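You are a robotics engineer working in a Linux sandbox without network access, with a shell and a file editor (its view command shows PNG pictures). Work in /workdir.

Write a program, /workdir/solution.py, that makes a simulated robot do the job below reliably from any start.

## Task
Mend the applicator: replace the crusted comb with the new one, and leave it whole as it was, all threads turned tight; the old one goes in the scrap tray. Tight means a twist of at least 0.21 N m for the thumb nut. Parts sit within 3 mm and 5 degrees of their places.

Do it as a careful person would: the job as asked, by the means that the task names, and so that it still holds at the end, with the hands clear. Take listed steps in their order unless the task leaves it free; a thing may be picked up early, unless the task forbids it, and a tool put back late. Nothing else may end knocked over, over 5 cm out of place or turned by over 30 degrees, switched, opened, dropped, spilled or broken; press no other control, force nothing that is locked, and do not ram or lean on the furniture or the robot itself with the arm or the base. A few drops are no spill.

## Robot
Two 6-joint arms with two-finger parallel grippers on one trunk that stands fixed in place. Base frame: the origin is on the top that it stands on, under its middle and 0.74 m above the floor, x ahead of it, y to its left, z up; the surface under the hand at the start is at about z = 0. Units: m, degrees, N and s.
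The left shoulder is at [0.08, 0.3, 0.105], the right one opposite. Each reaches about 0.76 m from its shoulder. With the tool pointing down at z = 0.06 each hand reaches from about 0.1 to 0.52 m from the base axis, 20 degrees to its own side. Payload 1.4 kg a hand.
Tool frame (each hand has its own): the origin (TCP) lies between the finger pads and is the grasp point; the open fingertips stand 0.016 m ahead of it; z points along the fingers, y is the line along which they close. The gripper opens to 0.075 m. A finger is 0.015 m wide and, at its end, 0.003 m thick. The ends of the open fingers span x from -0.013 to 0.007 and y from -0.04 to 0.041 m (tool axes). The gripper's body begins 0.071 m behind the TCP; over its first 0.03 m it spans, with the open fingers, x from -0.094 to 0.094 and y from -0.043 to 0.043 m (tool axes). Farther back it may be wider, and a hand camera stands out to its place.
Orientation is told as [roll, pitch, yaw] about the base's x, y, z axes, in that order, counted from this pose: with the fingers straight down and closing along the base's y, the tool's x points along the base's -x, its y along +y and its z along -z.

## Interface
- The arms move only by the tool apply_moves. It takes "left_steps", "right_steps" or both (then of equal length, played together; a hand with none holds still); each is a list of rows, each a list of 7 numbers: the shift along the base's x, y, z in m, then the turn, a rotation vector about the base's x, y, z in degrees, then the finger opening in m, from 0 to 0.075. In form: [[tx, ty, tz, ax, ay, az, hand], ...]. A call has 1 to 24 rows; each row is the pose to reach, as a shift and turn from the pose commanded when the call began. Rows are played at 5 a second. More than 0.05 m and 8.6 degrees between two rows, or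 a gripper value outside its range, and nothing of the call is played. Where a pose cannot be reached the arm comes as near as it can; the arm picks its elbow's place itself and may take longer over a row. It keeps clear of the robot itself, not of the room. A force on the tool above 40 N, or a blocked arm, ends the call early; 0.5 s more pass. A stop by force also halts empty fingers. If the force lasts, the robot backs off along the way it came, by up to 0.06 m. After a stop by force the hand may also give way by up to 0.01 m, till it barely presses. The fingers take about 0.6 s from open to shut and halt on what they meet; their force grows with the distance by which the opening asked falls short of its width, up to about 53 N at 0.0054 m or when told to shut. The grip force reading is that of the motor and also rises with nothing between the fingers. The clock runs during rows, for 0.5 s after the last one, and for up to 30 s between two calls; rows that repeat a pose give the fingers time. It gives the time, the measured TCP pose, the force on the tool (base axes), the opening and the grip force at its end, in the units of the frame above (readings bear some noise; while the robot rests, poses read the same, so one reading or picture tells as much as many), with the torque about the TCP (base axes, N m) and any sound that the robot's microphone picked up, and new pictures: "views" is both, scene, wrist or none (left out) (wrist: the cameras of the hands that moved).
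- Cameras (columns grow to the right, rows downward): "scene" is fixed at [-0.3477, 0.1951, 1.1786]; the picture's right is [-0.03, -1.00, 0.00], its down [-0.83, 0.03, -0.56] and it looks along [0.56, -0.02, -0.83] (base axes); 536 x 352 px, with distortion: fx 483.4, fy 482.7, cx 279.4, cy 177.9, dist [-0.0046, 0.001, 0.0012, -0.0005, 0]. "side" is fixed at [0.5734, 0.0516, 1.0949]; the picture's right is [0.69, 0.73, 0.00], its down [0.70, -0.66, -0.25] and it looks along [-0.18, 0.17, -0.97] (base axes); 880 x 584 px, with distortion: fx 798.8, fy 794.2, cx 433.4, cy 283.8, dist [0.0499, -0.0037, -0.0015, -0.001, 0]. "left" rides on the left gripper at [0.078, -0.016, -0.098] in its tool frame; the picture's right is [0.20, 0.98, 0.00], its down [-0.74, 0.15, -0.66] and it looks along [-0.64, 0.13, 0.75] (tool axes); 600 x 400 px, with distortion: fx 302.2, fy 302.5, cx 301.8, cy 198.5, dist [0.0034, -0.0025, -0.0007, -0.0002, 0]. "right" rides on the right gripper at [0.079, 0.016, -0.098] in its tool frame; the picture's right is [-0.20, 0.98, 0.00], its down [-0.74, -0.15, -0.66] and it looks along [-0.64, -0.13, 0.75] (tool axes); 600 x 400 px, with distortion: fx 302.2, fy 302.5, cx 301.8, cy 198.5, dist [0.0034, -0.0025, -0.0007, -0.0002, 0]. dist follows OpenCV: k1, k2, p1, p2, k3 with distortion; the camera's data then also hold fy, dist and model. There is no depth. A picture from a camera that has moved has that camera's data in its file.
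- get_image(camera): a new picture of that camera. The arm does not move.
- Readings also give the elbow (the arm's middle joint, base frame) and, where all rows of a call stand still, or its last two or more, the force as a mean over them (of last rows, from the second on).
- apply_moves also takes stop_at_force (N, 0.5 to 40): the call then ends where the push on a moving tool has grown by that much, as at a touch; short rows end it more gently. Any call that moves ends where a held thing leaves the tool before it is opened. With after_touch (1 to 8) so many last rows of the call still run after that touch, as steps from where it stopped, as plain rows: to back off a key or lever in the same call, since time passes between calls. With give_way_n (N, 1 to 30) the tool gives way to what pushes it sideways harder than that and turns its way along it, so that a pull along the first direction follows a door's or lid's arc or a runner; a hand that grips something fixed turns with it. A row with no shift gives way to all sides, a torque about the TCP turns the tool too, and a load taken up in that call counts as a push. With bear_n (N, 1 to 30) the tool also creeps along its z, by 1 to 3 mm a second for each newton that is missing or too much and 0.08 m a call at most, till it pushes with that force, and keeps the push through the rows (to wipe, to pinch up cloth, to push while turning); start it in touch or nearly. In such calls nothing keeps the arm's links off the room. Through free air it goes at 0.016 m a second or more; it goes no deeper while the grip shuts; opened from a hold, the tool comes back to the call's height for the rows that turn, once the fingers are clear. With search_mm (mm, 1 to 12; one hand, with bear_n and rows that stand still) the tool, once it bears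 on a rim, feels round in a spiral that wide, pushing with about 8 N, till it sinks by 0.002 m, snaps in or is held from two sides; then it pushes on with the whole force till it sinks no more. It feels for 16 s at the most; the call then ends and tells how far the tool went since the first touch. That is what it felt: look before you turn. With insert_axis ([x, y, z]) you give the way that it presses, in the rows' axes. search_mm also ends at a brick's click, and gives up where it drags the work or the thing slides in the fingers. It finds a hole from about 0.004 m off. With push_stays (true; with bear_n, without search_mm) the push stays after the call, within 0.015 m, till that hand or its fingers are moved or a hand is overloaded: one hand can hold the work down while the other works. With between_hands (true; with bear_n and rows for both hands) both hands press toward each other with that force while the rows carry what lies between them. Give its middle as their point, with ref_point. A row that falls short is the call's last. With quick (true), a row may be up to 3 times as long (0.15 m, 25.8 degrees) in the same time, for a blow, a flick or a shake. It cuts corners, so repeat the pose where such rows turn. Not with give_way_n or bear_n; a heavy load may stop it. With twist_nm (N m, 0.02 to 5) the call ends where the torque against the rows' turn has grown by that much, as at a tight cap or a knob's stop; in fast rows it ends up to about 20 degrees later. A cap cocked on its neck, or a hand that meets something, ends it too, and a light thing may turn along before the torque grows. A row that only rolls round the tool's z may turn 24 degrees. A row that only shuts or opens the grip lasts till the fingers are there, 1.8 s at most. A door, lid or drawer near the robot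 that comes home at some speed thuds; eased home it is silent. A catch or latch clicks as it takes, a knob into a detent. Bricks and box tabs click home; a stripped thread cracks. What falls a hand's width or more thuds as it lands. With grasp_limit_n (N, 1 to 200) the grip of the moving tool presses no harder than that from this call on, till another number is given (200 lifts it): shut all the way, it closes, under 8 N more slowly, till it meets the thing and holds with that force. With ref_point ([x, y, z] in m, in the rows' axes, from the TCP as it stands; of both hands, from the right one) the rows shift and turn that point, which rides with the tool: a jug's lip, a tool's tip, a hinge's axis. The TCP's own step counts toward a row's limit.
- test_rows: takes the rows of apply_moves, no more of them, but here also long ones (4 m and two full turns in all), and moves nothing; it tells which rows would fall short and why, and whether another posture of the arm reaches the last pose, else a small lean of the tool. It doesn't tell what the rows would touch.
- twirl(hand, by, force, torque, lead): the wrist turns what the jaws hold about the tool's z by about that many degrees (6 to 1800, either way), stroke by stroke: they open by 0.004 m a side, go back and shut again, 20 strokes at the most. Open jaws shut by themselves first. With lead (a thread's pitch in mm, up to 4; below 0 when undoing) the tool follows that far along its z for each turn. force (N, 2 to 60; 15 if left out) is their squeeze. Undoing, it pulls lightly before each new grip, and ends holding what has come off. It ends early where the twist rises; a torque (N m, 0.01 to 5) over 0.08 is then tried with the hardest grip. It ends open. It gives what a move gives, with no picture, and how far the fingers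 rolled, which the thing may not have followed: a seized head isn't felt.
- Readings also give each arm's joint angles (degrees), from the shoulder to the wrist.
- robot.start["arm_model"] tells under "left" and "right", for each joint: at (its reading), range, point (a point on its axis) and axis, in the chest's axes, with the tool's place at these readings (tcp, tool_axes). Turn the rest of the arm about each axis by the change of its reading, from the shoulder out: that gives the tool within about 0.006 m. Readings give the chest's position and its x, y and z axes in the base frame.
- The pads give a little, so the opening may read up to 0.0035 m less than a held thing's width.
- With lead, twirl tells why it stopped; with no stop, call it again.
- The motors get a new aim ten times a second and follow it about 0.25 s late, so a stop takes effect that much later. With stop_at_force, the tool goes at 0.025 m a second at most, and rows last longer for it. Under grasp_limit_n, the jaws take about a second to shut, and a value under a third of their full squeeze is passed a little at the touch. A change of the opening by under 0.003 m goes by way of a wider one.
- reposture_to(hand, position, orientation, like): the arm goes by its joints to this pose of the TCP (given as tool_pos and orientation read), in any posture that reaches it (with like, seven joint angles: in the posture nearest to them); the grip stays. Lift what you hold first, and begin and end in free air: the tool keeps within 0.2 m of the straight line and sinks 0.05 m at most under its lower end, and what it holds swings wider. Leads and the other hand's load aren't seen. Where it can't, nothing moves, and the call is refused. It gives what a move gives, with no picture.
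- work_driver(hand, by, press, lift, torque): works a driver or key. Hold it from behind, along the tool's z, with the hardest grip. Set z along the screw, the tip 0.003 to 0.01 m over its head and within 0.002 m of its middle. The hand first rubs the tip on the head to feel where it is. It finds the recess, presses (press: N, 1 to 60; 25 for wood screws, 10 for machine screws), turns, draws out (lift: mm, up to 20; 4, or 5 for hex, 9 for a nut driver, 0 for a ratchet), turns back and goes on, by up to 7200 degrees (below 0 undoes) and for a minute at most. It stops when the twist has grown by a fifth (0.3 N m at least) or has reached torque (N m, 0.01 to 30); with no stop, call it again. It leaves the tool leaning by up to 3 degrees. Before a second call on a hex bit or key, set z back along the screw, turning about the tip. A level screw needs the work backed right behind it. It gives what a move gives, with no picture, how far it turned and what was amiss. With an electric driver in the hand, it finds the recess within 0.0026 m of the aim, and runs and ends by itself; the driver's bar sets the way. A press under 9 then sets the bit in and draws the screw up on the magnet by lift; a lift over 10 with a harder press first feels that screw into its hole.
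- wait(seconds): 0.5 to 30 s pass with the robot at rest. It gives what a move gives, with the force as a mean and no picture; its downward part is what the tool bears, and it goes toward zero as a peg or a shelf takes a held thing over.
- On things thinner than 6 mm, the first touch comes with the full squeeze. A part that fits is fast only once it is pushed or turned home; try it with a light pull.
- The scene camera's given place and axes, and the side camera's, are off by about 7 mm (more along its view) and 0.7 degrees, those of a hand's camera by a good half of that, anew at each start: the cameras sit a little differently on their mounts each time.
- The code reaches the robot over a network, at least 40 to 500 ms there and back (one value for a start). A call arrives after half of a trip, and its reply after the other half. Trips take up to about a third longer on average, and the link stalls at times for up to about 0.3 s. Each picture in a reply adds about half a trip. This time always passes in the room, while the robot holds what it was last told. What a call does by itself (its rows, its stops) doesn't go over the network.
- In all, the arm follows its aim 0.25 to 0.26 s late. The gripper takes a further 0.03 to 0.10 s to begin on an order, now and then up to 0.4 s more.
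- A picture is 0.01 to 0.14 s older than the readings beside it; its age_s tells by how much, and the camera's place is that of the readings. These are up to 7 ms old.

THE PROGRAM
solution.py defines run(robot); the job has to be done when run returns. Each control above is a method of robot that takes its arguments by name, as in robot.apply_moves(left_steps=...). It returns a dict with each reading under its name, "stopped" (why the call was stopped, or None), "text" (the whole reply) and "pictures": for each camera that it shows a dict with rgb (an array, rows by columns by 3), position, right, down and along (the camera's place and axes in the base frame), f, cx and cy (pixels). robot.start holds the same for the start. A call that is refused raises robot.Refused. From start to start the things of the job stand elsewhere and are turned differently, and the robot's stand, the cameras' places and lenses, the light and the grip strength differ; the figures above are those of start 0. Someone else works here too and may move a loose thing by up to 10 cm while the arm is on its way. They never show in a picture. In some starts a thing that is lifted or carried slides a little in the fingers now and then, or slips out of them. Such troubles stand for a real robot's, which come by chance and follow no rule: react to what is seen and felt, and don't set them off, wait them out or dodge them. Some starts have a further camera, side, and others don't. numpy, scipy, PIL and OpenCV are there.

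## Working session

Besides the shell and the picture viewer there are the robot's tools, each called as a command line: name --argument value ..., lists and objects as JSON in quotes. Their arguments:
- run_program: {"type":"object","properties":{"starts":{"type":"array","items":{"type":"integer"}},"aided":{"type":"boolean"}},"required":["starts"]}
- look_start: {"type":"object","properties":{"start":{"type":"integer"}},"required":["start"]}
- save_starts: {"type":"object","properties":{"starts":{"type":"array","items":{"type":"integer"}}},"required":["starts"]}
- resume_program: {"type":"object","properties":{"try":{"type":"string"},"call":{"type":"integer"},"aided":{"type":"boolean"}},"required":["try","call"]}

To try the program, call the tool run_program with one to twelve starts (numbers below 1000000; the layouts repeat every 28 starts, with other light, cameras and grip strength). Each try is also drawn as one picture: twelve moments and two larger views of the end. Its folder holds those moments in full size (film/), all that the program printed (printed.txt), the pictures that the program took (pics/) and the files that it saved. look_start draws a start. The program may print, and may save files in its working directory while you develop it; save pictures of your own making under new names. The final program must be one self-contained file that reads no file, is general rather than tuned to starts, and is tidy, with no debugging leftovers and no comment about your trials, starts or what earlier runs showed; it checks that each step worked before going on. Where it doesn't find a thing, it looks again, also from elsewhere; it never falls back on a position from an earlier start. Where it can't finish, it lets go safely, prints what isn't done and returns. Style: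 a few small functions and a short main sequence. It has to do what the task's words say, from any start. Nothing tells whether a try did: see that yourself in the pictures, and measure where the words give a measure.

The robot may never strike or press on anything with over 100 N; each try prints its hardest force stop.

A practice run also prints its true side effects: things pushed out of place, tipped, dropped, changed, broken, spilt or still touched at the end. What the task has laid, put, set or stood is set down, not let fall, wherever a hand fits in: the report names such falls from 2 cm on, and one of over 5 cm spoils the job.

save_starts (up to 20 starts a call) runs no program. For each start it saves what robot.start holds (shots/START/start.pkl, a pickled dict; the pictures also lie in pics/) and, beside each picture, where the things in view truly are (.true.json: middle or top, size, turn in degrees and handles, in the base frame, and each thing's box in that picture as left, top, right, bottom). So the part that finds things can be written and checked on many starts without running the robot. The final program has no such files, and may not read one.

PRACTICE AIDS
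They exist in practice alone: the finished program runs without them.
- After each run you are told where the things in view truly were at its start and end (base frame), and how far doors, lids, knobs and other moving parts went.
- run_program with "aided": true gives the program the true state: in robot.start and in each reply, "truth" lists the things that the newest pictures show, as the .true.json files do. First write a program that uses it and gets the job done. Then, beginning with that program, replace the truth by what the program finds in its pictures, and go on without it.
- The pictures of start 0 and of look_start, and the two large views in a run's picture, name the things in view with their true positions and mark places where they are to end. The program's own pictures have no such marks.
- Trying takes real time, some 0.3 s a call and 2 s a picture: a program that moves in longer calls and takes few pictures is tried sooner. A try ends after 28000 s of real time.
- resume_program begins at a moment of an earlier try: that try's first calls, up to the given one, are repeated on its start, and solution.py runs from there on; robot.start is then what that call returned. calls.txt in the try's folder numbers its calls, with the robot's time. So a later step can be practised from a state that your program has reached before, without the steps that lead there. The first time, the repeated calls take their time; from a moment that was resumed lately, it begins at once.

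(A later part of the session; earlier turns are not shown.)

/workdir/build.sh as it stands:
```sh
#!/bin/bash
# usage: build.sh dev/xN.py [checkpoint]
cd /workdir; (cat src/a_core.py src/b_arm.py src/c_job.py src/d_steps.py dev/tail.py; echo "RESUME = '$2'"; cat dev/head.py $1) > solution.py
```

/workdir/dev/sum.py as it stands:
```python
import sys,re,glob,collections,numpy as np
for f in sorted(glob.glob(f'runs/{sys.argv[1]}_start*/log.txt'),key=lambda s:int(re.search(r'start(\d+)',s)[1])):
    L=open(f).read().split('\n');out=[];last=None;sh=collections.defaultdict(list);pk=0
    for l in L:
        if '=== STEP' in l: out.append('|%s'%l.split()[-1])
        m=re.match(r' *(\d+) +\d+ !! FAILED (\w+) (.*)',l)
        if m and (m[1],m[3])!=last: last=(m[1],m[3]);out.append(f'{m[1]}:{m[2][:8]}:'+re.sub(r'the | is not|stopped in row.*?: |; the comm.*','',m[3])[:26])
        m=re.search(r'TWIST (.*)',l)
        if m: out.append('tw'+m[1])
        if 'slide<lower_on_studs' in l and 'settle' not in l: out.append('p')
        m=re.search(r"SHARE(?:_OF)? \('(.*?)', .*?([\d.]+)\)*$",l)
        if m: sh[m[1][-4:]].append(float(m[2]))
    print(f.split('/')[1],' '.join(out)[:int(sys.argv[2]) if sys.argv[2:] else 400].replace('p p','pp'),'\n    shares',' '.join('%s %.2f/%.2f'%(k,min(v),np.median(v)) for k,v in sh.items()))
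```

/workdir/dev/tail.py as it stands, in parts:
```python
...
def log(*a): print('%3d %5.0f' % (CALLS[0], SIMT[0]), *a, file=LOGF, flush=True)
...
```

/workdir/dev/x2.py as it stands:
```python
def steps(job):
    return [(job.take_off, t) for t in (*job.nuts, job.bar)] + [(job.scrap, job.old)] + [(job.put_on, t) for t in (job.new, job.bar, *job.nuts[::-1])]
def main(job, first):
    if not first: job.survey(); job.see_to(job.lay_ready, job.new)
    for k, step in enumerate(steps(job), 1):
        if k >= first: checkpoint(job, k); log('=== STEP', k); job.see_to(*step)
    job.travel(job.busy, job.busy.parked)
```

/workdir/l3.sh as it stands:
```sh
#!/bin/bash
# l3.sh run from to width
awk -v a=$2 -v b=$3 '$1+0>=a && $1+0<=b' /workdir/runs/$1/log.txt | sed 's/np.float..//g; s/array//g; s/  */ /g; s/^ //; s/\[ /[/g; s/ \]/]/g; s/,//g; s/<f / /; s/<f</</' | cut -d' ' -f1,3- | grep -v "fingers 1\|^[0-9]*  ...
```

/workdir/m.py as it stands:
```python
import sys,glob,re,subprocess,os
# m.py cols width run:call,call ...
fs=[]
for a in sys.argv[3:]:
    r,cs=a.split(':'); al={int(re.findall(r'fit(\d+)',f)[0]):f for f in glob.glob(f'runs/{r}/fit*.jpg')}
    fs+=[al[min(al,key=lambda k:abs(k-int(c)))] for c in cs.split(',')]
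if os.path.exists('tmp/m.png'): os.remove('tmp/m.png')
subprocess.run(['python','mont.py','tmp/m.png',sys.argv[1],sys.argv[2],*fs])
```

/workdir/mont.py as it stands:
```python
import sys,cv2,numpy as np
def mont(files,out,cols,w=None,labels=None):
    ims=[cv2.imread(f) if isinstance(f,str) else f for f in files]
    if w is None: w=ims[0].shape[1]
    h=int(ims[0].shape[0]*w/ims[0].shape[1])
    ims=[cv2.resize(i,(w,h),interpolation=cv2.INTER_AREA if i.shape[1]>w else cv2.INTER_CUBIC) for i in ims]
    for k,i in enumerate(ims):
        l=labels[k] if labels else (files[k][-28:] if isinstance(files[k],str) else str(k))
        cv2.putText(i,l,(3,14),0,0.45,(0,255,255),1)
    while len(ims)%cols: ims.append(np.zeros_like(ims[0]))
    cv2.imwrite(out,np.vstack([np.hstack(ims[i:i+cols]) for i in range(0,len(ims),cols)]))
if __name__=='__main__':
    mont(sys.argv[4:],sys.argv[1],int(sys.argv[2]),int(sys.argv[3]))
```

resume_program --try "047_start191" --call 521 --aided true

```text
start 191: the program ran to its end; ended at 1123 s after 173 calls; force stops 0; side effects: none; picture: runs/048_start191/film.png
truly, at the start (base frame, m): new comb middle [0.161, -0.055, 0.011], turned 22.0 degrees; clamp bar middle [0.368, 0.127, 0.066], turned -135.0 degrees; thumb nut middle [0.417, 0.177, 0.081], turned -135.0 degrees; thumb nut middle [0.318, 0.078, 0.081], turned -135.0 degrees; crusted comb middle [0.363, 0.132, 0.066], turned -135.0 degrees; comb scrap top [0.583, 0.364, 0.004], turned -135.0 degrees; duct tape middle [0.262, -0.474, 0.024], turned -135.0 degrees; scrap tray middle [0.583, 0.364, 0.015], turned -135.0 degrees; applicator leaflet middle [0.508, -0.127, 0.133], turned -127.0 degrees
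truly, at the end (base frame, m): new comb middle [0.363, 0.131, 0.066], turned -135.0 degrees; clamp bar middle [0.367, 0.127, 0.066], turned -135.0 degrees; thumb nut middle [0.417, 0.177, 0.081], turned -135.0 degrees; thumb nut middle [0.318, 0.078, 0.081], turned -21.0 degrees; crusted comb middle [0.583, 0.352, 0.015], turned 44.0 degrees; comb scrap top [0.582, 0.365, 0.004], turned -136.0 degrees; duct tape middle [0.262, -0.474, 0.024], turned -135.0 degrees; applicator leaflet middle [0.508, -0.127, 0.133], turned -127.0 degrees; scrap tray middle [0.582, 0.365, 0.015], turned -136.0 degrees
```

```bash
cd /workdir; python dev/sum.py 048 1300 | grep -v shares; ./l3.sh 048_start191 0 90 170 | grep "FIND_AGAIN\|FAILED\|grip<take\|slide<take\|travel<reach\|release"; grep -o "hardest press[^}]*" runs/04[2-8]*/log.txt | sort -u | cut -c1-170
```

```text
048_start191 |8 25:take:held thing left tool pp p tw0.64 
11 FIND_AGAIN ('first nut' ([372.8 234.3 8.9]) 'tilt' (0.0) 0.2 [([0.377 0.233 0.009] 0) ([0.318 0.078 0.081] 0)])
15 l travel<reach_for 5 at [367.5 243.6 70.4] err [-0.8 0.2 1.8 -0. 0.1 -0.4] F [-5.5 -0.1 -0.9] Mz -0.02 w 42.9 0.1 j [50.2 71.4 107.4] 
24 l grip<take 1 at [371.8 234.8 19.1] err [-0. -0.5 -1. -0. -0. 0.1] F [2.0 1.3 1.6] Mz -0.1 w 28.5 55.2 j [36.8 71.7 110.] 
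25 l slide<take 7 at [370.3 251.7 57.] err [-1.4 -3. -7.1 -0.1 0.2 0.2] F [-0.4 0.2 0.7] Mz -0.02 w 0.1 36.6 j [47.6 71.3 106.6] stopped in row 7 (left hand): the held th
25 !! FAILED take stopped in row 7 (left hand): the held thing left the tool; the commanded pose is now the measured one
38 FIND_AGAIN ('first nut' ([383.4 245.1 12.1]) 'tilt' (48.0) 2 [([0.386 0.246 0.012] 46) ([0.318 0.078 0.081] 0)])
42 l travel<reach_for 13 at [388. 261.3 70.9] err [-1.6 0.3 2.2 0.5 0. -0.1] F [4.0 1.1 0.8] Mz 0.02 w 38.8 0.1 j [77.9 66.1 42.4] 
50 l grip<take 1 at [388. 250.9 23.] err [2.2 -0.5 -0.3 -0.3 -0.7 0.1] F [-0.2 0.0 0.7] Mz -0.03 w 29.0 55.4 j [66. 65.3 44.4] 
51 l slide<take 6 at [388. 250.1 61.] err [0.1 -0.8 -6.9 -0.2 0.8 -0.1] F [-0.2 -0.1 -2.8] Mz -0.01 w 29.0 55.2 j [74.3 65.3 44.4] 
57 l grip<release<set_down 1 at [352.7 307.8 17.9] err [-2.4 -1.5 0.6 -0.3 0.8 0.2] F [0.0 -0.2 1.9] Mz 0.02 w 42.9 0.5 j [35.4 101.5 29.5] 
58 l release<set_down 5 at [345.2 303.8 61.9] err [-1.4 0. -4.8 0. 0.4 -0.1] F [0.2 0.8 -1.4] Mz 0.0 w 42.9 0.0 j [46.6 101.7 30.2] 
63 l travel<reach_for 4 at [355.4 309.3 68.6] err [-1.1 -0.1 -1.9 -0. 0.2 -0.1] F [-3.0 -0.8 -0.8] Mz 0.0 w 42.9 0.0 j [65.1 90.7 38.6] 
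70 l grip<take 1 at [354.7 310.1 20.] err [-0.4 0.2 -0.5 0. 0.1 0.1] F [-1.6 0.0 0.3] Mz 0.03 w 28.3 55.2 j [54.3 90.7 38.7] 
71 l slide<take 6 at [354.2 309.4 58.8] err [-0.4 -0.6 -6.2 -0.1 0.3 -0.1] F [0.0 -0.3 -0.9] Mz -0.01 w 28.3 54.9 j [63.2 90.7 38.7] 
84 l grip<release<put_on 1 at [416.1 177.6 98.4] err [0.6 0.8 4.9 0. -0.4 -0.1] F [1.3 -0.4 1.7] Mz -0.06 w 38.5 0.0 j [74.8 90. 68.6] 
85 l release<put_on 5 at [416.4 177.4 148.1] err [0.7 -0.3 -0.3 0. -0.2 0.] F [2.7 -0.8 1.6] Mz -0.05 w 38.5 0.0 j [85.8 90. 68.6] 
86 l travel<reach_for 6 at [416.2 177.1 146.7] err [0.6 0.1 -2.2 0. 0.3 -0.] F [1.5 0.0 1.0] Mz -0.03 w 38.5 0.0 j [84.9 89.7 108.9] 
runs/047_start192/log.txt:hardest press of base, trunk or arm so far': '43 N', 'stops so far': '2, the hardest at 40 N'
runs/047_start192/log.txt:hardest press of base, trunk or arm so far': '43 N', 'stops so far': 1
runs/047_start192/log.txt:hardest press of base, trunk or arm so far': '44 N', 'stops so far': '3, the hardest at 40 N'
```

```bash
cd /workdir && ./build.sh dev/x2.py; rm -rf runs/02[0-5]_*/pics runs/03[0-9]_*/pics
```

```text
(no output)
```

run_program --starts '[193,194,195,196,198,199,201,217,218,220]'

```text
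start 193: the program ran to its end; ended at 755 s after 508 calls; force stops 0; side effects: none; picture: runs/049_start193/film.png
truly, at the start (base frame, m): new comb middle [0.325, -0.228, 0.011], turned -68.0 degrees; clamp bar middle [0.27, 0.15, 0.066], turned -90.0 degrees; thumb nut middle [0.27, 0.22, 0.081], turned -90.0 degrees; thumb nut middle [0.27, 0.08, 0.081], turned -90.0 degrees; crusted comb middle [0.264, 0.15, 0.066], turned -90.0 degrees; comb scrap top [0.255, 0.47, 0.004], turned -90.0 degrees; applicator leaflet middle [0.555, 0.119, 0.133], turned -102.0 degrees; duct tape middle [0.62, -0.35, 0.024], turned -90.0 degrees; scrap tray middle [0.255, 0.47, 0.015], turned -90.0 degrees; work gloves middle [0.609, 0.598, 0.013], turned -98.0 degrees
truly, at the end (base frame, m): new comb middle [0.264, 0.151, 0.066], turned -90.0 degrees; clamp bar middle [0.269, 0.15, 0.066], turned -90.0 degrees; thumb nut middle [0.27, 0.22, 0.081], turned -41.0 degrees; thumb nut middle [0.27, 0.08, 0.081], turned 0.0 degrees; crusted comb middle [0.26, 0.469, 0.015], turned 91.0 degrees; scrap tray middle [0.255, 0.47, 0.015], turned -90.0 degrees; duct tape middle [0.62, -0.35, 0.024], turned -90.0 degrees; applicator leaflet middle [0.555, 0.119, 0.133], turned -102.0 degrees

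start 194: the program ran to its end; ended at 733 s after 494 calls; force stops 0; side effects: none; picture: runs/049_start194/film.png
truly, at the start (base frame, m): new comb middle [0.338, -0.26, 0.011], turned 86.0 degrees; clamp bar middle [0.27, 0.15, 0.066], turned -90.0 degrees; thumb nut middle [0.27, 0.22, 0.081], turned -90.0 degrees; thumb nut middle [0.27, 0.08, 0.081], turned -90.0 degrees; crusted comb middle [0.264, 0.15, 0.066], turned -90.0 degrees; comb scrap top [0.255, 0.47, 0.004], turned -90.0 degrees; applicator leaflet middle [0.549, 0.167, 0.133], turned -85.0 degrees; duct tape middle [0.62, -0.35, 0.024], turned -90.0 degrees; scrap tray middle [0.255, 0.47, 0.015], turned -90.0 degrees; work gloves middle [0.609, 0.598, 0.013], turned -98.0 degrees
truly, at the end (base frame, m): new comb middle [0.265, 0.149, 0.066], turned -90.0 degrees; clamp bar middle [0.271, 0.149, 0.066], turned -90.0 degrees; thumb nut middle [0.27, 0.22, 0.081], turned -135.0 degrees; thumb nut middle [0.27, 0.08, 0.081], turned -72.0 degrees; crusted comb middle [0.266, 0.478, 0.015], turned 90.0 degrees; comb scrap top [0.255, 0.47, 0.004], turned -90.0 degrees; scrap tray middle [0.255, 0.47, 0.015], turned -90.0 degrees; applicator leaflet middle [0.549, 0.167, 0.133], turned -85.0 degrees

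start 195: the program ran to its end; ended at 881 s after 493 calls; force stops 0; side effects: none; picture: runs/049_start195/film.png
truly, at the start (base frame, m): new comb middle [0.189, -0.076, 0.011], turned 144.0 degrees; clamp bar middle [0.297, 0.127, 0.066], turned -135.0 degrees; thumb nut middle [0.346, 0.177, 0.081], turned -135.0 degrees; thumb nut middle [0.247, 0.078, 0.081], turned -135.0 degrees; crusted comb middle [0.293, 0.132, 0.066], turned -135.0 degrees; comb scrap top [0.513, 0.364, 0.004], turned -135.0 degrees; scrap tray middle [0.513, 0.364, 0.015], turned -135.0 degrees; duct tape middle [0.191, -0.474, 0.024], turned -135.0 degrees; applicator leaflet middle [0.515, -0.12, 0.133], turned -135.0 degrees
truly, at the end (base frame, m): new comb middle [0.294, 0.132, 0.066], turned -135.0 degrees; clamp bar middle [0.297, 0.128, 0.066], turned -135.0 degrees; thumb nut middle [0.346, 0.177, 0.081], turned -49.0 degrees; thumb nut middle [0.247, 0.078, 0.081], turned -59.0 degrees; crusted comb middle [0.521, 0.366, 0.015], turned 45.0 degrees; comb scrap top [0.513, 0.364, 0.004], turned -135.0 degrees; duct tape middle [0.191, -0.474, 0.024], turned -135.0 degrees; applicator leaflet middle [0.515, -0.12, 0.133], turned -135.0 degrees; scrap tray middle [0.513, 0.364, 0.015], turned -135.0 degrees

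start 196: the program ran to its end; ended at 846 s after 514 calls; force stops 0; side effects: none; picture: runs/049_start196/film.png
truly, at the start (base frame, m): new comb middle [0.201, -0.023, 0.011], turned -119.0 degrees; clamp bar middle [0.403, 0.163, 0.066], turned -135.0 degrees; thumb nut middle [0.453, 0.212, 0.081], turned -135.0 degrees; thumb nut middle [0.354, 0.113, 0.081], turned -135.0 degrees; crusted comb middle [0.399, 0.167, 0.066], turned -135.0 degrees; comb scrap top [0.619, 0.4, 0.004], turned -135.0 degrees; duct tape middle [0.297, -0.438, 0.024], turned -135.0 degrees; applicator leaflet middle [0.527, -0.087, 0.133], turned -144.0 degrees; scrap tray middle [0.619, 0.4, 0.015], turned -135.0 degrees
truly, at the end (base frame, m): new comb middle [0.399, 0.166, 0.066], turned -135.0 degrees; clamp bar middle [0.403, 0.162, 0.066], turned -135.0 degrees; thumb nut middle [0.453, 0.212, 0.081], turned 73.0 degrees; thumb nut middle [0.354, 0.113, 0.081], turned -144.0 degrees; crusted comb middle [0.608, 0.396, 0.015], turned 44.0 degrees; comb scrap top [0.619, 0.4, 0.004], turned -135.0 degrees; duct tape middle [0.297, -0.438, 0.024], turned -135.0 degrees; applicator leaflet middle [0.527, -0.087, 0.133], turned -144.0 degrees

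start 198: the program ran to its end; ended at 735 s after 497 calls; force stops 0; side effects: none; picture: runs/049_start198/film.png
truly, at the start (base frame, m): new comb middle [0.321, -0.213, 0.011], turned 116.0 degrees; clamp bar middle [0.32, 0.2, 0.066], turned -90.0 degrees; thumb nut middle [0.32, 0.27, 0.081], turned -90.0 degrees; thumb nut middle [0.32, 0.13, 0.081], turned -90.0 degrees; crusted comb middle [0.314, 0.2, 0.066], turned -90.0 degrees; comb scrap top [0.305, 0.52, 0.004], turned -90.0 degrees; applicator leaflet middle [0.625, 0.254, 0.133], turned -90.0 degrees; scrap tray middle [0.305, 0.52, 0.015], turned -90.0 degrees; duct tape middle [0.67, -0.3, 0.024], turned -90.0 degrees
truly, at the end (base frame, m): new comb middle [0.315, 0.201, 0.066], turned -90.0 degrees; clamp bar middle [0.321, 0.2, 0.066], turned -90.0 degrees; thumb nut middle [0.32, 0.27, 0.081], turned -55.0 degrees; thumb nut middle [0.32, 0.13, 0.081], turned -88.0 degrees; crusted comb middle [0.308, 0.533, 0.015], turned -89.0 degrees; comb scrap top [0.305, 0.52, 0.004], turned -90.0 degrees; scrap tray middle [0.305, 0.52, 0.015], turned -90.0 degrees; duct tape middle [0.67, -0.3, 0.024], turned -90.0 degrees

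start 199: the program ran to its end; ended at 764 s after 498 calls; force stops 0; side effects: none; picture: runs/049_start199/film.png
truly, at the start (base frame, m): new comb middle [0.188, -0.15, 0.011], turned -37.0 degrees; clamp bar middle [0.297, 0.057, 0.066], turned -135.0 degrees; thumb nut middle [0.346, 0.106, 0.081], turned -135.0 degrees; thumb nut middle [0.247, 0.007, 0.081], turned -135.0 degrees; crusted comb middle [0.293, 0.061, 0.066], turned -135.0 degrees; comb scrap top [0.513, 0.293, 0.004], turned -135.0 degrees; scrap tray middle [0.513, 0.293, 0.015], turned -135.0 degrees; applicator leaflet middle [0.539, -0.172, 0.133], turned -132.0 degrees; duct tape middle [0.191, -0.544, 0.024], turned -135.0 degrees
truly, at the end (base frame, m): new comb middle [0.293, 0.06, 0.066], turned -135.0 degrees; clamp bar middle [0.296, 0.056, 0.066], turned -135.0 degrees; thumb nut middle [0.346, 0.106, 0.081], turned -161.0 degrees; thumb nut middle [0.247, 0.007, 0.081], turned -92.0 degrees; crusted comb middle [0.513, 0.289, 0.015], turned 44.0 degrees; comb scrap top [0.513, 0.293, 0.004], turned -135.0 degrees; applicator leaflet middle [0.539, -0.172, 0.133], turned -132.0 degrees; duct tape middle [0.191, -0.544, 0.024], turned -135.0 degrees; scrap tray middle [0.513, 0.293, 0.015], turned -135.0 degrees

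start 201: the program ran to its end; ended at 779 s after 518 calls; force stops 0; side effects: none; picture: runs/049_start201/film.png
truly, at the start (base frame, m): new comb middle [0.24, -0.178, 0.011], turned -149.0 degrees; clamp bar middle [0.32, 0.2, 0.066], turned -90.0 degrees; thumb nut middle [0.32, 0.27, 0.081], turned -90.0 degrees; thumb nut middle [0.32, 0.13, 0.081], turned -90.0 degrees; crusted comb middle [0.314, 0.2, 0.066], turned -90.0 degrees; comb scrap top [0.305, 0.52, 0.004], turned -90.0 degrees; applicator leaflet middle [0.594, 0.14, 0.133], turned -98.0 degrees; scrap tray middle [0.305, 0.52, 0.015], turned -90.0 degrees; duct tape middle [0.67, -0.3, 0.024], turned -90.0 degrees
truly, at the end (base frame, m): new comb middle [0.314, 0.201, 0.066], turned -90.0 degrees; clamp bar middle [0.32, 0.199, 0.066], turned -90.0 degrees; thumb nut middle [0.32, 0.27, 0.081], turned -83.0 degrees; thumb nut middle [0.32, 0.13, 0.081], turned -84.0 degrees; crusted comb middle [0.312, 0.521, 0.015], turned 90.0 degrees; comb scrap top [0.305, 0.52, 0.004], turned -90.0 degrees; scrap tray middle [0.305, 0.52, 0.015], turned -90.0 degrees

start 217: the program ran to its end; ended at 930 s after 598 calls; force stops 0; side effects: none; picture: runs/049_start217/film.png
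truly, at the start (base frame, m): new comb middle [0.363, -0.249, 0.011], turned 81.0 degrees; clamp bar middle [0.27, 0.15, 0.066], turned -90.0 degrees; thumb nut middle [0.27, 0.22, 0.081], turned -90.0 degrees; thumb nut middle [0.27, 0.08, 0.081], turned -90.0 degrees; crusted comb middle [0.264, 0.15, 0.066], turned -90.0 degrees; comb scrap top [0.255, 0.47, 0.004], turned -90.0 degrees; scrap tray middle [0.255, 0.47, 0.015], turned -90.0 degrees; duct tape middle [0.62, -0.35, 0.024], turned -90.0 degrees; applicator leaflet middle [0.556, 0.101, 0.133], turned -85.0 degrees; work gloves middle [0.609, 0.598, 0.013], turned -98.0 degrees
truly, at the end (base frame, m): new comb middle [0.265, 0.151, 0.066], turned -90.0 degrees; clamp bar middle [0.271, 0.149, 0.066], turned -90.0 degrees; thumb nut middle [0.27, 0.22, 0.081], turned -75.0 degrees; thumb nut middle [0.27, 0.08, 0.081], turned -34.0 degrees; crusted comb middle [0.26, 0.466, 0.015], turned 90.0 degrees; comb scrap top [0.255, 0.47, 0.004], turned -90.0 degrees; scrap tray middle [0.255, 0.47, 0.015], turned -90.0 degrees

start 218: the program ran to its end; ended at 739 s after 487 calls; force stops 0; side effects: none; picture: runs/049_start218/film.png
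truly, at the start (base frame, m): new comb middle [0.216, -0.035, 0.011], turned 18.0 degrees; clamp bar middle [0.32, 0.2, 0.066], turned -90.0 degrees; thumb nut middle [0.32, 0.27, 0.081], turned -90.0 degrees; thumb nut middle [0.32, 0.13, 0.081], turned -90.0 degrees; crusted comb middle [0.314, 0.2, 0.066], turned -90.0 degrees; comb scrap top [0.305, 0.52, 0.004], turned -90.0 degrees; applicator leaflet middle [0.604, 0.134, 0.133], turned -82.0 degrees; scrap tray middle [0.305, 0.52, 0.015], turned -90.0 degrees; duct tape middle [0.67, -0.3, 0.024], turned -90.0 degrees
truly, at the end (base frame, m): new comb middle [0.315, 0.201, 0.066], turned -90.0 degrees; clamp bar middle [0.321, 0.2, 0.066], turned -90.0 degrees; thumb nut middle [0.32, 0.27, 0.081], turned 47.0 degrees; thumb nut middle [0.32, 0.13, 0.081], turned 16.0 degrees; crusted comb middle [0.31, 0.522, 0.015], turned 89.0 degrees; comb scrap top [0.305, 0.52, 0.004], turned -90.0 degrees; scrap tray middle [0.305, 0.52, 0.015], turned -90.0 degrees; duct tape middle [0.67, -0.3, 0.024], turned -90.0 degrees

start 220: the program ran to its end; ended at 723 s after 497 calls; force stops 0; side effects: none; picture: runs/049_start220/film.png
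truly, at the start (base frame, m): new comb middle [0.079, 0.109, 0.011], turned 123.0 degrees; clamp bar middle [0.297, 0.127, 0.066], turned -135.0 degrees; thumb nut middle [0.346, 0.177, 0.081], turned -135.0 degrees; thumb nut middle [0.247, 0.078, 0.081], turned -135.0 degrees; crusted comb middle [0.293, 0.132, 0.066], turned -135.0 degrees; comb scrap top [0.513, 0.364, 0.004], turned -135.0 degrees; scrap tray middle [0.513, 0.364, 0.015], turned -135.0 degrees; duct tape middle [0.191, -0.474, 0.024], turned -135.0 degrees; applicator leaflet middle [0.448, -0.072, 0.133], turned -116.0 degrees
truly, at the end (base frame, m): new comb middle [0.293, 0.131, 0.066], turned -135.0 degrees; clamp bar middle [0.298, 0.127, 0.066], turned -135.0 degrees; thumb nut middle [0.346, 0.177, 0.081], turned -175.0 degrees; thumb nut middle [0.247, 0.078, 0.081], turned -140.0 degrees; crusted comb middle [0.523, 0.359, 0.015], turned -136.0 degrees; comb scrap top [0.513, 0.364, 0.004], turned -135.0 degrees; duct tape middle [0.191, -0.474, 0.024], turned -135.0 degrees; applicator leaflet middle [0.448, -0.072, 0.133], turned -116.0 degrees; scrap tray middle [0.513, 0.364, 0.015], turned -135.0 degrees
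```

```bash
cd /workdir; rm -rf src_v7; cp -r src src_v7; python dev/sum.py 049 700 | grep -v shares; python - <<'E'
import re,glob,numpy as np,collections
top=collections.defaultdict(list)
for f in sorted(glob.glob('runs/04[239]_start*/log.txt')):
    for l in open(f):
        m=re.search(r' [lr] (\S+) \d+ at .* F \[(.*?)\]',l)
        if m:
            F=np.linalg.norm([float(x) for x in m[2].split(',')]); top[m[1]].append((round(F),f[5:17],l.split()[0]))
for k,v in sorted(top.items(),key=lambda kv:-max(kv[1])[0])[:10]: print(k,len(v),sorted(v)[-3:])
E
```

```text
049_start193 |1 |2 |3 |4 |5 pp p |6 pp p |7 pp p tw0.5 |8 pp p tw0.5 
049_start194 |1 |2 |3 |4 |5 pp p |6 pp p |7 pp p tw0.53 |8 pp pp p tw0.43 
049_start195 |1 |2 |3 131:take:held thing left tool |4 |5 pp p |6 pp p |7 pp p tw0.42 |8 pp p tw0.52 
049_start196 |1 |2 |3 |4 |5 pp pp pp pp pp pp |6 pp p |7 pp p tw0.5 |8 381:reach_fo:first nut where it was pp p tw0.49 
049_start198 |1 |2 |3 |4 |5 pp p |6 pp p |7 pp p tw0.08 tw0.55 |8 pp p tw0.5 
049_start199 |1 |2 |3 |4 |5 182:set_down:held thing left tool pp p |6 pp p |7 pp p tw0.47 |8 pp p tw0.56 
049_start201 |1 |2 |3 |4 |5 pp p |6 pp p |7 pp p tw0.44 |8 pp pp pp pp pp pp p tw0.46 
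049_start217 |1 |2 |3 |4 |5 pp pp pp pp pp pp pp pp pp pp pp pp pp p 268:lower_on:new comb does not go on st pp p |6 pp p |7 pp p tw0.46 |8 pp p tw0.43 
049_start218 |1 |2 |3 |4 |5 pp p |6 pp p |7 pp pp p tw0.48 |8 357:reach_fo:first nut where it was pp p tw0.46 
049_start220 |1 |2 |3 |4 |5 pp p |6 pp p |7 pp p tw0.46 |8 pp p tw0.64 
slide<lower_on_studs<f 455 [(19, '049_start217', '261'), (20, '049_start217', '225'), (20, '049_start217', '249')]
slide<rise<unscrew 122 [(14, '043_start166', '77'), (14, '049_start198', '82'), (15, '049_start194', '126')]
travel<set_down<f 139 [(12, '043_start167', '155'), (13, '042_start164', '208'), (13, '049_start220', '183')]
slide<settle<set_down 170 [(11, '042_start155', '162'), (13, '042_start164', '211'), (13, '049_start220', '187')]
slide<set_down<f 137 [(12, '049_start198', '170'), (13, '042_start164', '216'), (13, '043_start168', '63')]
slide<take<f 261 [(9, '043_start168', '58'), (9, '049_start194', '202'), (12, '042_start164', '27')]
resists<<genexpr><stroke 2886 [(11, '043_start168', '471'), (11, '049_start196', '445'), (12, '042_start158', '420')]
travel<reach_for<f 327 [(10, '049_start217', '355'), (11, '042_start160', '203'), (11, '043_start173', '404')]
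slide<settle<lines_up 1103 [(8, '042_start160', '205'), (9, '049_start193', '23'), (11, '043_start173', '406')]
stroke<unscrew<f 1204 [(9, '049_start220', '123'), (9, '049_start220', '53'), (10, '042_start155', '41')]
```

```bash
cd /workdir && for r in 049_start217 049_start196; do awk '/=== STEP 5/,/=== STEP 6/' runs/$r/log.txt | awk '/grip<take/,0' | sed 's/  */ /g; s/\[ /[/g; s/ \]/]/g; s/ off .*//; s/ Mz.*//; s/ F \[/ [/' | grep "l lower_on\|l travel<lower\|release<put\|fit appl" | sed 's/ local.*//' | cut -c1-125 | awk 'NR<=9 || /release/ || (NR>20 && NR<32)'; echo; done; python m.py 3 430 049_start217:209,212,217
```

```text
209 349 l travel<lower_on_studs<f 20 at [248.5 163.4 119.1] err [0.4 -2.7 -3.8 -0.4 0.1 0.4] [-2.8, 3.1, -3.3]
210 349 fit applicator 2 n 167 merit 38 share 0.53 change [3.5 3.2 -0.6 -0.1 -0. 0.8]
214 353 fit applicator 2 n 35 merit 2 share 0.35 change [0.3 0.1 0.1 -0. 0. -0.]
217 361 l lower_on_studs<f<put_on 17 at [299.7 169.9 104.2] err [-0.4 2.3 3.5 0.6 0.1 -0.9] [-0.7, -0.4, 0.2]
218 361 fit applicator 2 n 66 merit -2 share 0.30 change [-0.2 2.2 -0.1 -0.2 -0. -0.1]
220 364 fit applicator 2 n 61 merit 7 share 0.43 change [0.1 2.1 -0.3 -0.2 -0. -0.1]
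223 374 l lower_on_studs<f<put_on 17 at [301.6 169.4 103.1] err [1.5 1.1 3.9 0.9 -0.2 -0.5] [1.8, -0.3, 1.6]
224 374 fit applicator 2 n 73 merit -9 share 0.18 change [-0.4 0.2 -0.4 -0. -0. -0.]
226 376 fit applicator 2 n 71 merit 2 share 0.33 change [-0. 0.4 -0.1 -0. -0. -0.]
250 426 fit applicator 2 n 49 merit 8 share 0.48 change [-0.2 1.2 -0.8 -0.1 -0. 0.1]
253 436 l lower_on_studs<f<put_on 17 at [301.9 169.6 100.8] err [0.1 -0.3 3.3 1. 0.2 -1.1] [1.9, -0.2, 1.1]
254 436 fit applicator 2 n 51 merit 7 share 0.45 change [-0.2 -0.3 -0.3 0. 0. 0.]
256 438 fit applicator 2 n 51 merit 5 share 0.40 change [0.1 0.1 0.2 -0. 0. -0.]
259 448 l lower_on_studs<f<put_on 17 at [299.8 172.7 101.1] err [-0.6 -0.1 3.8 0.8 -0.2 -0.8] [2.8, -1.0, 2.9]
260 448 fit applicator 2 n 48 merit 7 share 0.44 change [-0.2 -0.2 -0.1 0.1 -0. 0.]
262 451 fit applicator 2 n 57 merit 3 share 0.35 change [0.3 0.2 0. -0. 0. -0.]
265 460 l lower_on_studs<f<put_on 17 at [298.3 170.9 101.1] err [-0.7 0.2 4. 0.7 -0.3 -0.9] [1.9, -0.5, 2.0]
266 460 fit applicator 2 n 47 merit 8 share 0.47 change [-0.1 -0.1 -0.4 0. 0. 0.]
268 463 fit applicator 2 n 54 merit -2 share 0.27 change [0.3 0.2 0.1 -0. 0. -0.]
280 483 fit applicator 2 n 0 merit -inf share 0.00 change [0. 0. 0. 0. 0. 0.]
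314 541 l grip<release<put_on 1 at [299.8 166.2 75.8] err [1.2 -0.5 2.3 -0.1 0. -0.1] [-0.2, -0.8, 0.2]
315 542 l release<put_on<f 5 at [301.2 165.7 125.5] err [1.7 -0.5 -0.3 0.1 0.2 0.] [-0.5, 0.0, -0.8]

191 330 l travel<lower_on_studs<f 18 at [404. 189.9 118.9] err [-1.8 -2.8 -1.7 -0.7 0.8 0.1] [-5.9, 2.3, -3.4]
192 330 fit applicator 2 n 161 merit 37 share 0.54 change [5.7 -0.9 0.6 -0.1 0.4 -0.3]
194 332 fit applicator 2 n 31 merit -1 share 0.30 change [-1. 0.7 -0.7 -0. -0.2 -0.1]
197 341 l lower_on_studs<f<put_on 17 at [441.3 158.1 103.6] err [-1.8 1.3 5.7 0.1 0.1 -0.2] [-3.6, 0.2, -1.4]
198 341 fit applicator 2 n 38 merit 13 share 0.68 change [-1. 1.1 -1. 0. -0.2 -0.1]
200 344 fit applicator 2 n 73 merit 12 share 0.47 change [0.4 -0.2 -0.7 -0.1 0. -0.1]
203 353 l lower_on_studs<f<put_on 17 at [442.9 156.9 102.2] err [-0.2 0.2 4.8 0.3 -0.1 -0.3] [0.1, -0.8, 2.2]
204 353 fit applicator 2 n 32 merit 10 share 0.63 change [-0.3 0.3 -0.5 -0. -0.1 -0.]
206 356 fit applicator 2 n 70 merit 11 share 0.46 change [-0.2 0.2 0.1 0. -0. 0.]
219 384 l grip<release<put_on 1 at [441.3 153.6 75.] err [-0.5 -1.9 1.5 -0.4 0.4 0.2] [1.7, -1.0, -0.2]
220 386 l release<put_on<f 5 at [441.3 152.1 124.1] err [0.6 -1.7 -0.8 -0.3 0. 0.4] [-1.6, 0.5, -1.4]
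```

View /workdir/tmp/m.png

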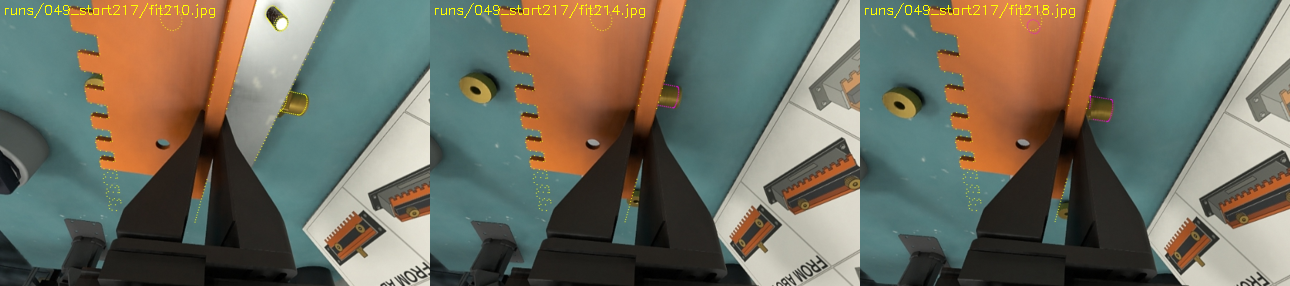

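```bash
cd /workdir; ls runs | tail -12; ./l3.sh 049_start217 185 222 260
```

```text
047_start192
048_start191
049_start193
049_start194
049_start195
049_start196
049_start198
049_start199
049_start201
049_start217
049_start218
049_start220
185 l release<set_down 5 at [224.1 464.6 80.8] err [0.1 -1.6 -1.2 -0.3 0.5 0.1] F [0.1 0.7 -1.4] Mz 0.02 w 24.2 0.1 j [68. 88.7 42.2] 
186 fit crusted comb 1 n 198 merit 120 share 0.85 change [1.5 0.4 -2.2 0.1 -0.5 -0.2] local [250.8 465.2 4. 0.1 0. 91.7] off [-0.1 -0.1 -0.1 -3. 2.5 -0.5] 0.5s
188 l travel<inspect<scrap 14 at [200.7 416.7 135.8] err [1.7 -0.3 0.7 0.5 -0.1 0.3] F [-3.6 -0.5 -2.1] Mz -0.05 w 75.2 0.0 j [81.3 86.7 -38.7] 
189 fit scrap tray 1 n 204 merit 104 share 0.79 change [7.1 5. 0.7 -0.6 1.7 0.4] local [256.3 470.4 -0. -0.2 0.4 -89.1] off [-0.1 -0. -0.1 -3.1 2.2 -0.7] 0.5s
190 fit crusted comb 1 n 391 merit 193 share 0.76 change [-1.7 -0.6 -1. -0.4 -0.6 0.3] local [252. 464.2 4.3 0.1 -0.5 91.2] off [-0.1 -0. -0.1 -3.1 2.3 -0.6] 0.4s
190 === STEP 5
194 l travel<reach_for 20 at [214.1 -59.4 75.7] err [0.5 0.8 1.6 0.2 -0.5 0.2] F [-3.3 7.5 -1.8] Mz 0.0 w 24.5 0.0 j [79.7 87.9 5.1] 
195 fit new comb 1 n 271 merit 126 share 0.72 change [0.2 -13.2 -1.3 1.5 -0.1 -5.9] local [193.9 -94.4 0. -0.1 0.1 -54.8] off [-0.2 -0.1 -0.1 -3. 2.3 -0.8] 0.6s
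199 fit new comb 1 n 231 merit 70 share 0.55 change [-2.1 -3.1 -0.5 0. 0.1 -0.2] local [192.7 -97.8 0. -0.1 0.1 -54.5] off [-0.2 -0.1 -0.1 -3. 2.3 -0.8] 0.5s
203 fit new comb 1 n 210 merit 76 share 0.61 change [-0.2 0.1 0.2 0. -0. 0.] local [192.9 -97.9 0. -0.1 0.1 -54.5] off [-0.2 -0.1 -0.1 -3. 2.3 -0.8] 0.5s
206 l grip<take 1 at [204.2 -64.5 24.4] err [-0.7 0.3 0.4 0. -0.1 -0.1] F [-0.6 0.9 0.7] Mz -0.03 w 9.9 56.1 j [68.2 86. 12.] 
207 l slide<take 6 at [204.7 -65.7 59.9] err [0.4 -1.2 -9.4 0.4 0.2 -0.] F [2.3 -3.9 -0.5] Mz -0.02 w 9.9 55.8 j [76.5 86. 12.] 
208 fit new comb 1 n 186 merit 54 share 0.53 change [-0.3 -0.1 0.5 0.2 -0. 0.1] local [-20.9 -28.7 24.8 0.3 -0. 0.1] off [-0.2 -0.1 -0.1 -3. 2.3 -0.8] 0.3s
209 l travel<lower_on_studs 20 at [248.5 163.4 119.1] err [0.4 -2.7 -3.8 -0.4 0.1 0.4] F [-2.8 3.1 -3.3] Mz 0.01 w 9.9 56.3 j [78.2 86.6 -46.5] 
210 fit new comb 1 n 186 merit 54 share 0.53 change [-0.1 0. 0.2 0.4 0. -0.1] local [-21. -28.7 25.1 0.7 -0. -0.] off [-0.2 -0.1 -0.1 -3. 2.3 -0.8] 0.3s
214 fit new comb 1 n 186 merit 50 share 0.51 change [-0.1 -0.1 0.2 0.2 -0. -0.] local [-21.1 -28.7 25.3 0.9 -0. -0.] off [-0.2 -0.1 -0.1 -3. 2.3 -1.] 0.4s
215 l slide<lower_on_studs 1 at [301.4 167.3 117.7] err [1.2 -0.4 0. 0.1 0. -0.3] F [0.0 -1.2 -0.5] Mz -0.02 w 9.9 55.7 j [78.1 87.6 -55.1] 
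216 l slide<lower_on_studs 9 at [300.1 166.5 104.6] err [-0.1 -1.1 3.9 0. 0. -0.4] F [1.5 -0.1 2.4] Mz -0.01 w 9.9 56.1 j [75.1 87.5 -55.] 
217 l lower_on_studs<put_on 17 at [299.7 169.9 104.2] err [-0.4 2.3 3.5 0.6 0.1 -0.9] F [-0.7 -0.4 0.2] Mz -0.03 w 9.9 56.3 j [75.3 88.1 -55.6] 
218 fit new comb 1 n 186 merit 57 share 0.55 change [-0. -0.1 0.1 0.2 0. 0.] local [-21.2 -28.8 25.4 1.1 0. -0.] off [-0.2 -0.1 -0.1 -3. 2.3 -1.] 0.4s
219 l slide<lower_on_studs 7 at [299.9 169.1 99.7] err [-0.1 1.4 23.4 0.5 -1.5 -0.7] F [2.2 -4.0 16.2] Mz 0.02 w 10.0 55.9 j [72.6 88.8 -54.9] 
220 fit new comb 1 n 191 merit 50 share 0.50 change [1.2 -0.3 -0.5 0.7 4.4 -0.2] local [-19.9 -29.1 24.9 1.9 4.4 -0.2] off [-0.2 -0.1 -0.1 -3. 2.3 -1.] 0.3s
221 l slide<lower_on_studs 9 at [302.4 168.2 113.8] err [2.2 -0.1 -2.3 1. 0.2 0.4] F [-3.2 2.2 -4.3] Mz 0.04 w 10.0 55.4 j [74.9 85.1 -56.4] 
222 l slide<lower_on_studs 9 at [302.5 169.4 103.2] err [2.4 1. 4. 0.8 -0.2 0.4] F [0.8 -2.8 2.3] Mz 0.02 w 9.9 56.0 j [72.1 85.2 -56.5] 
```

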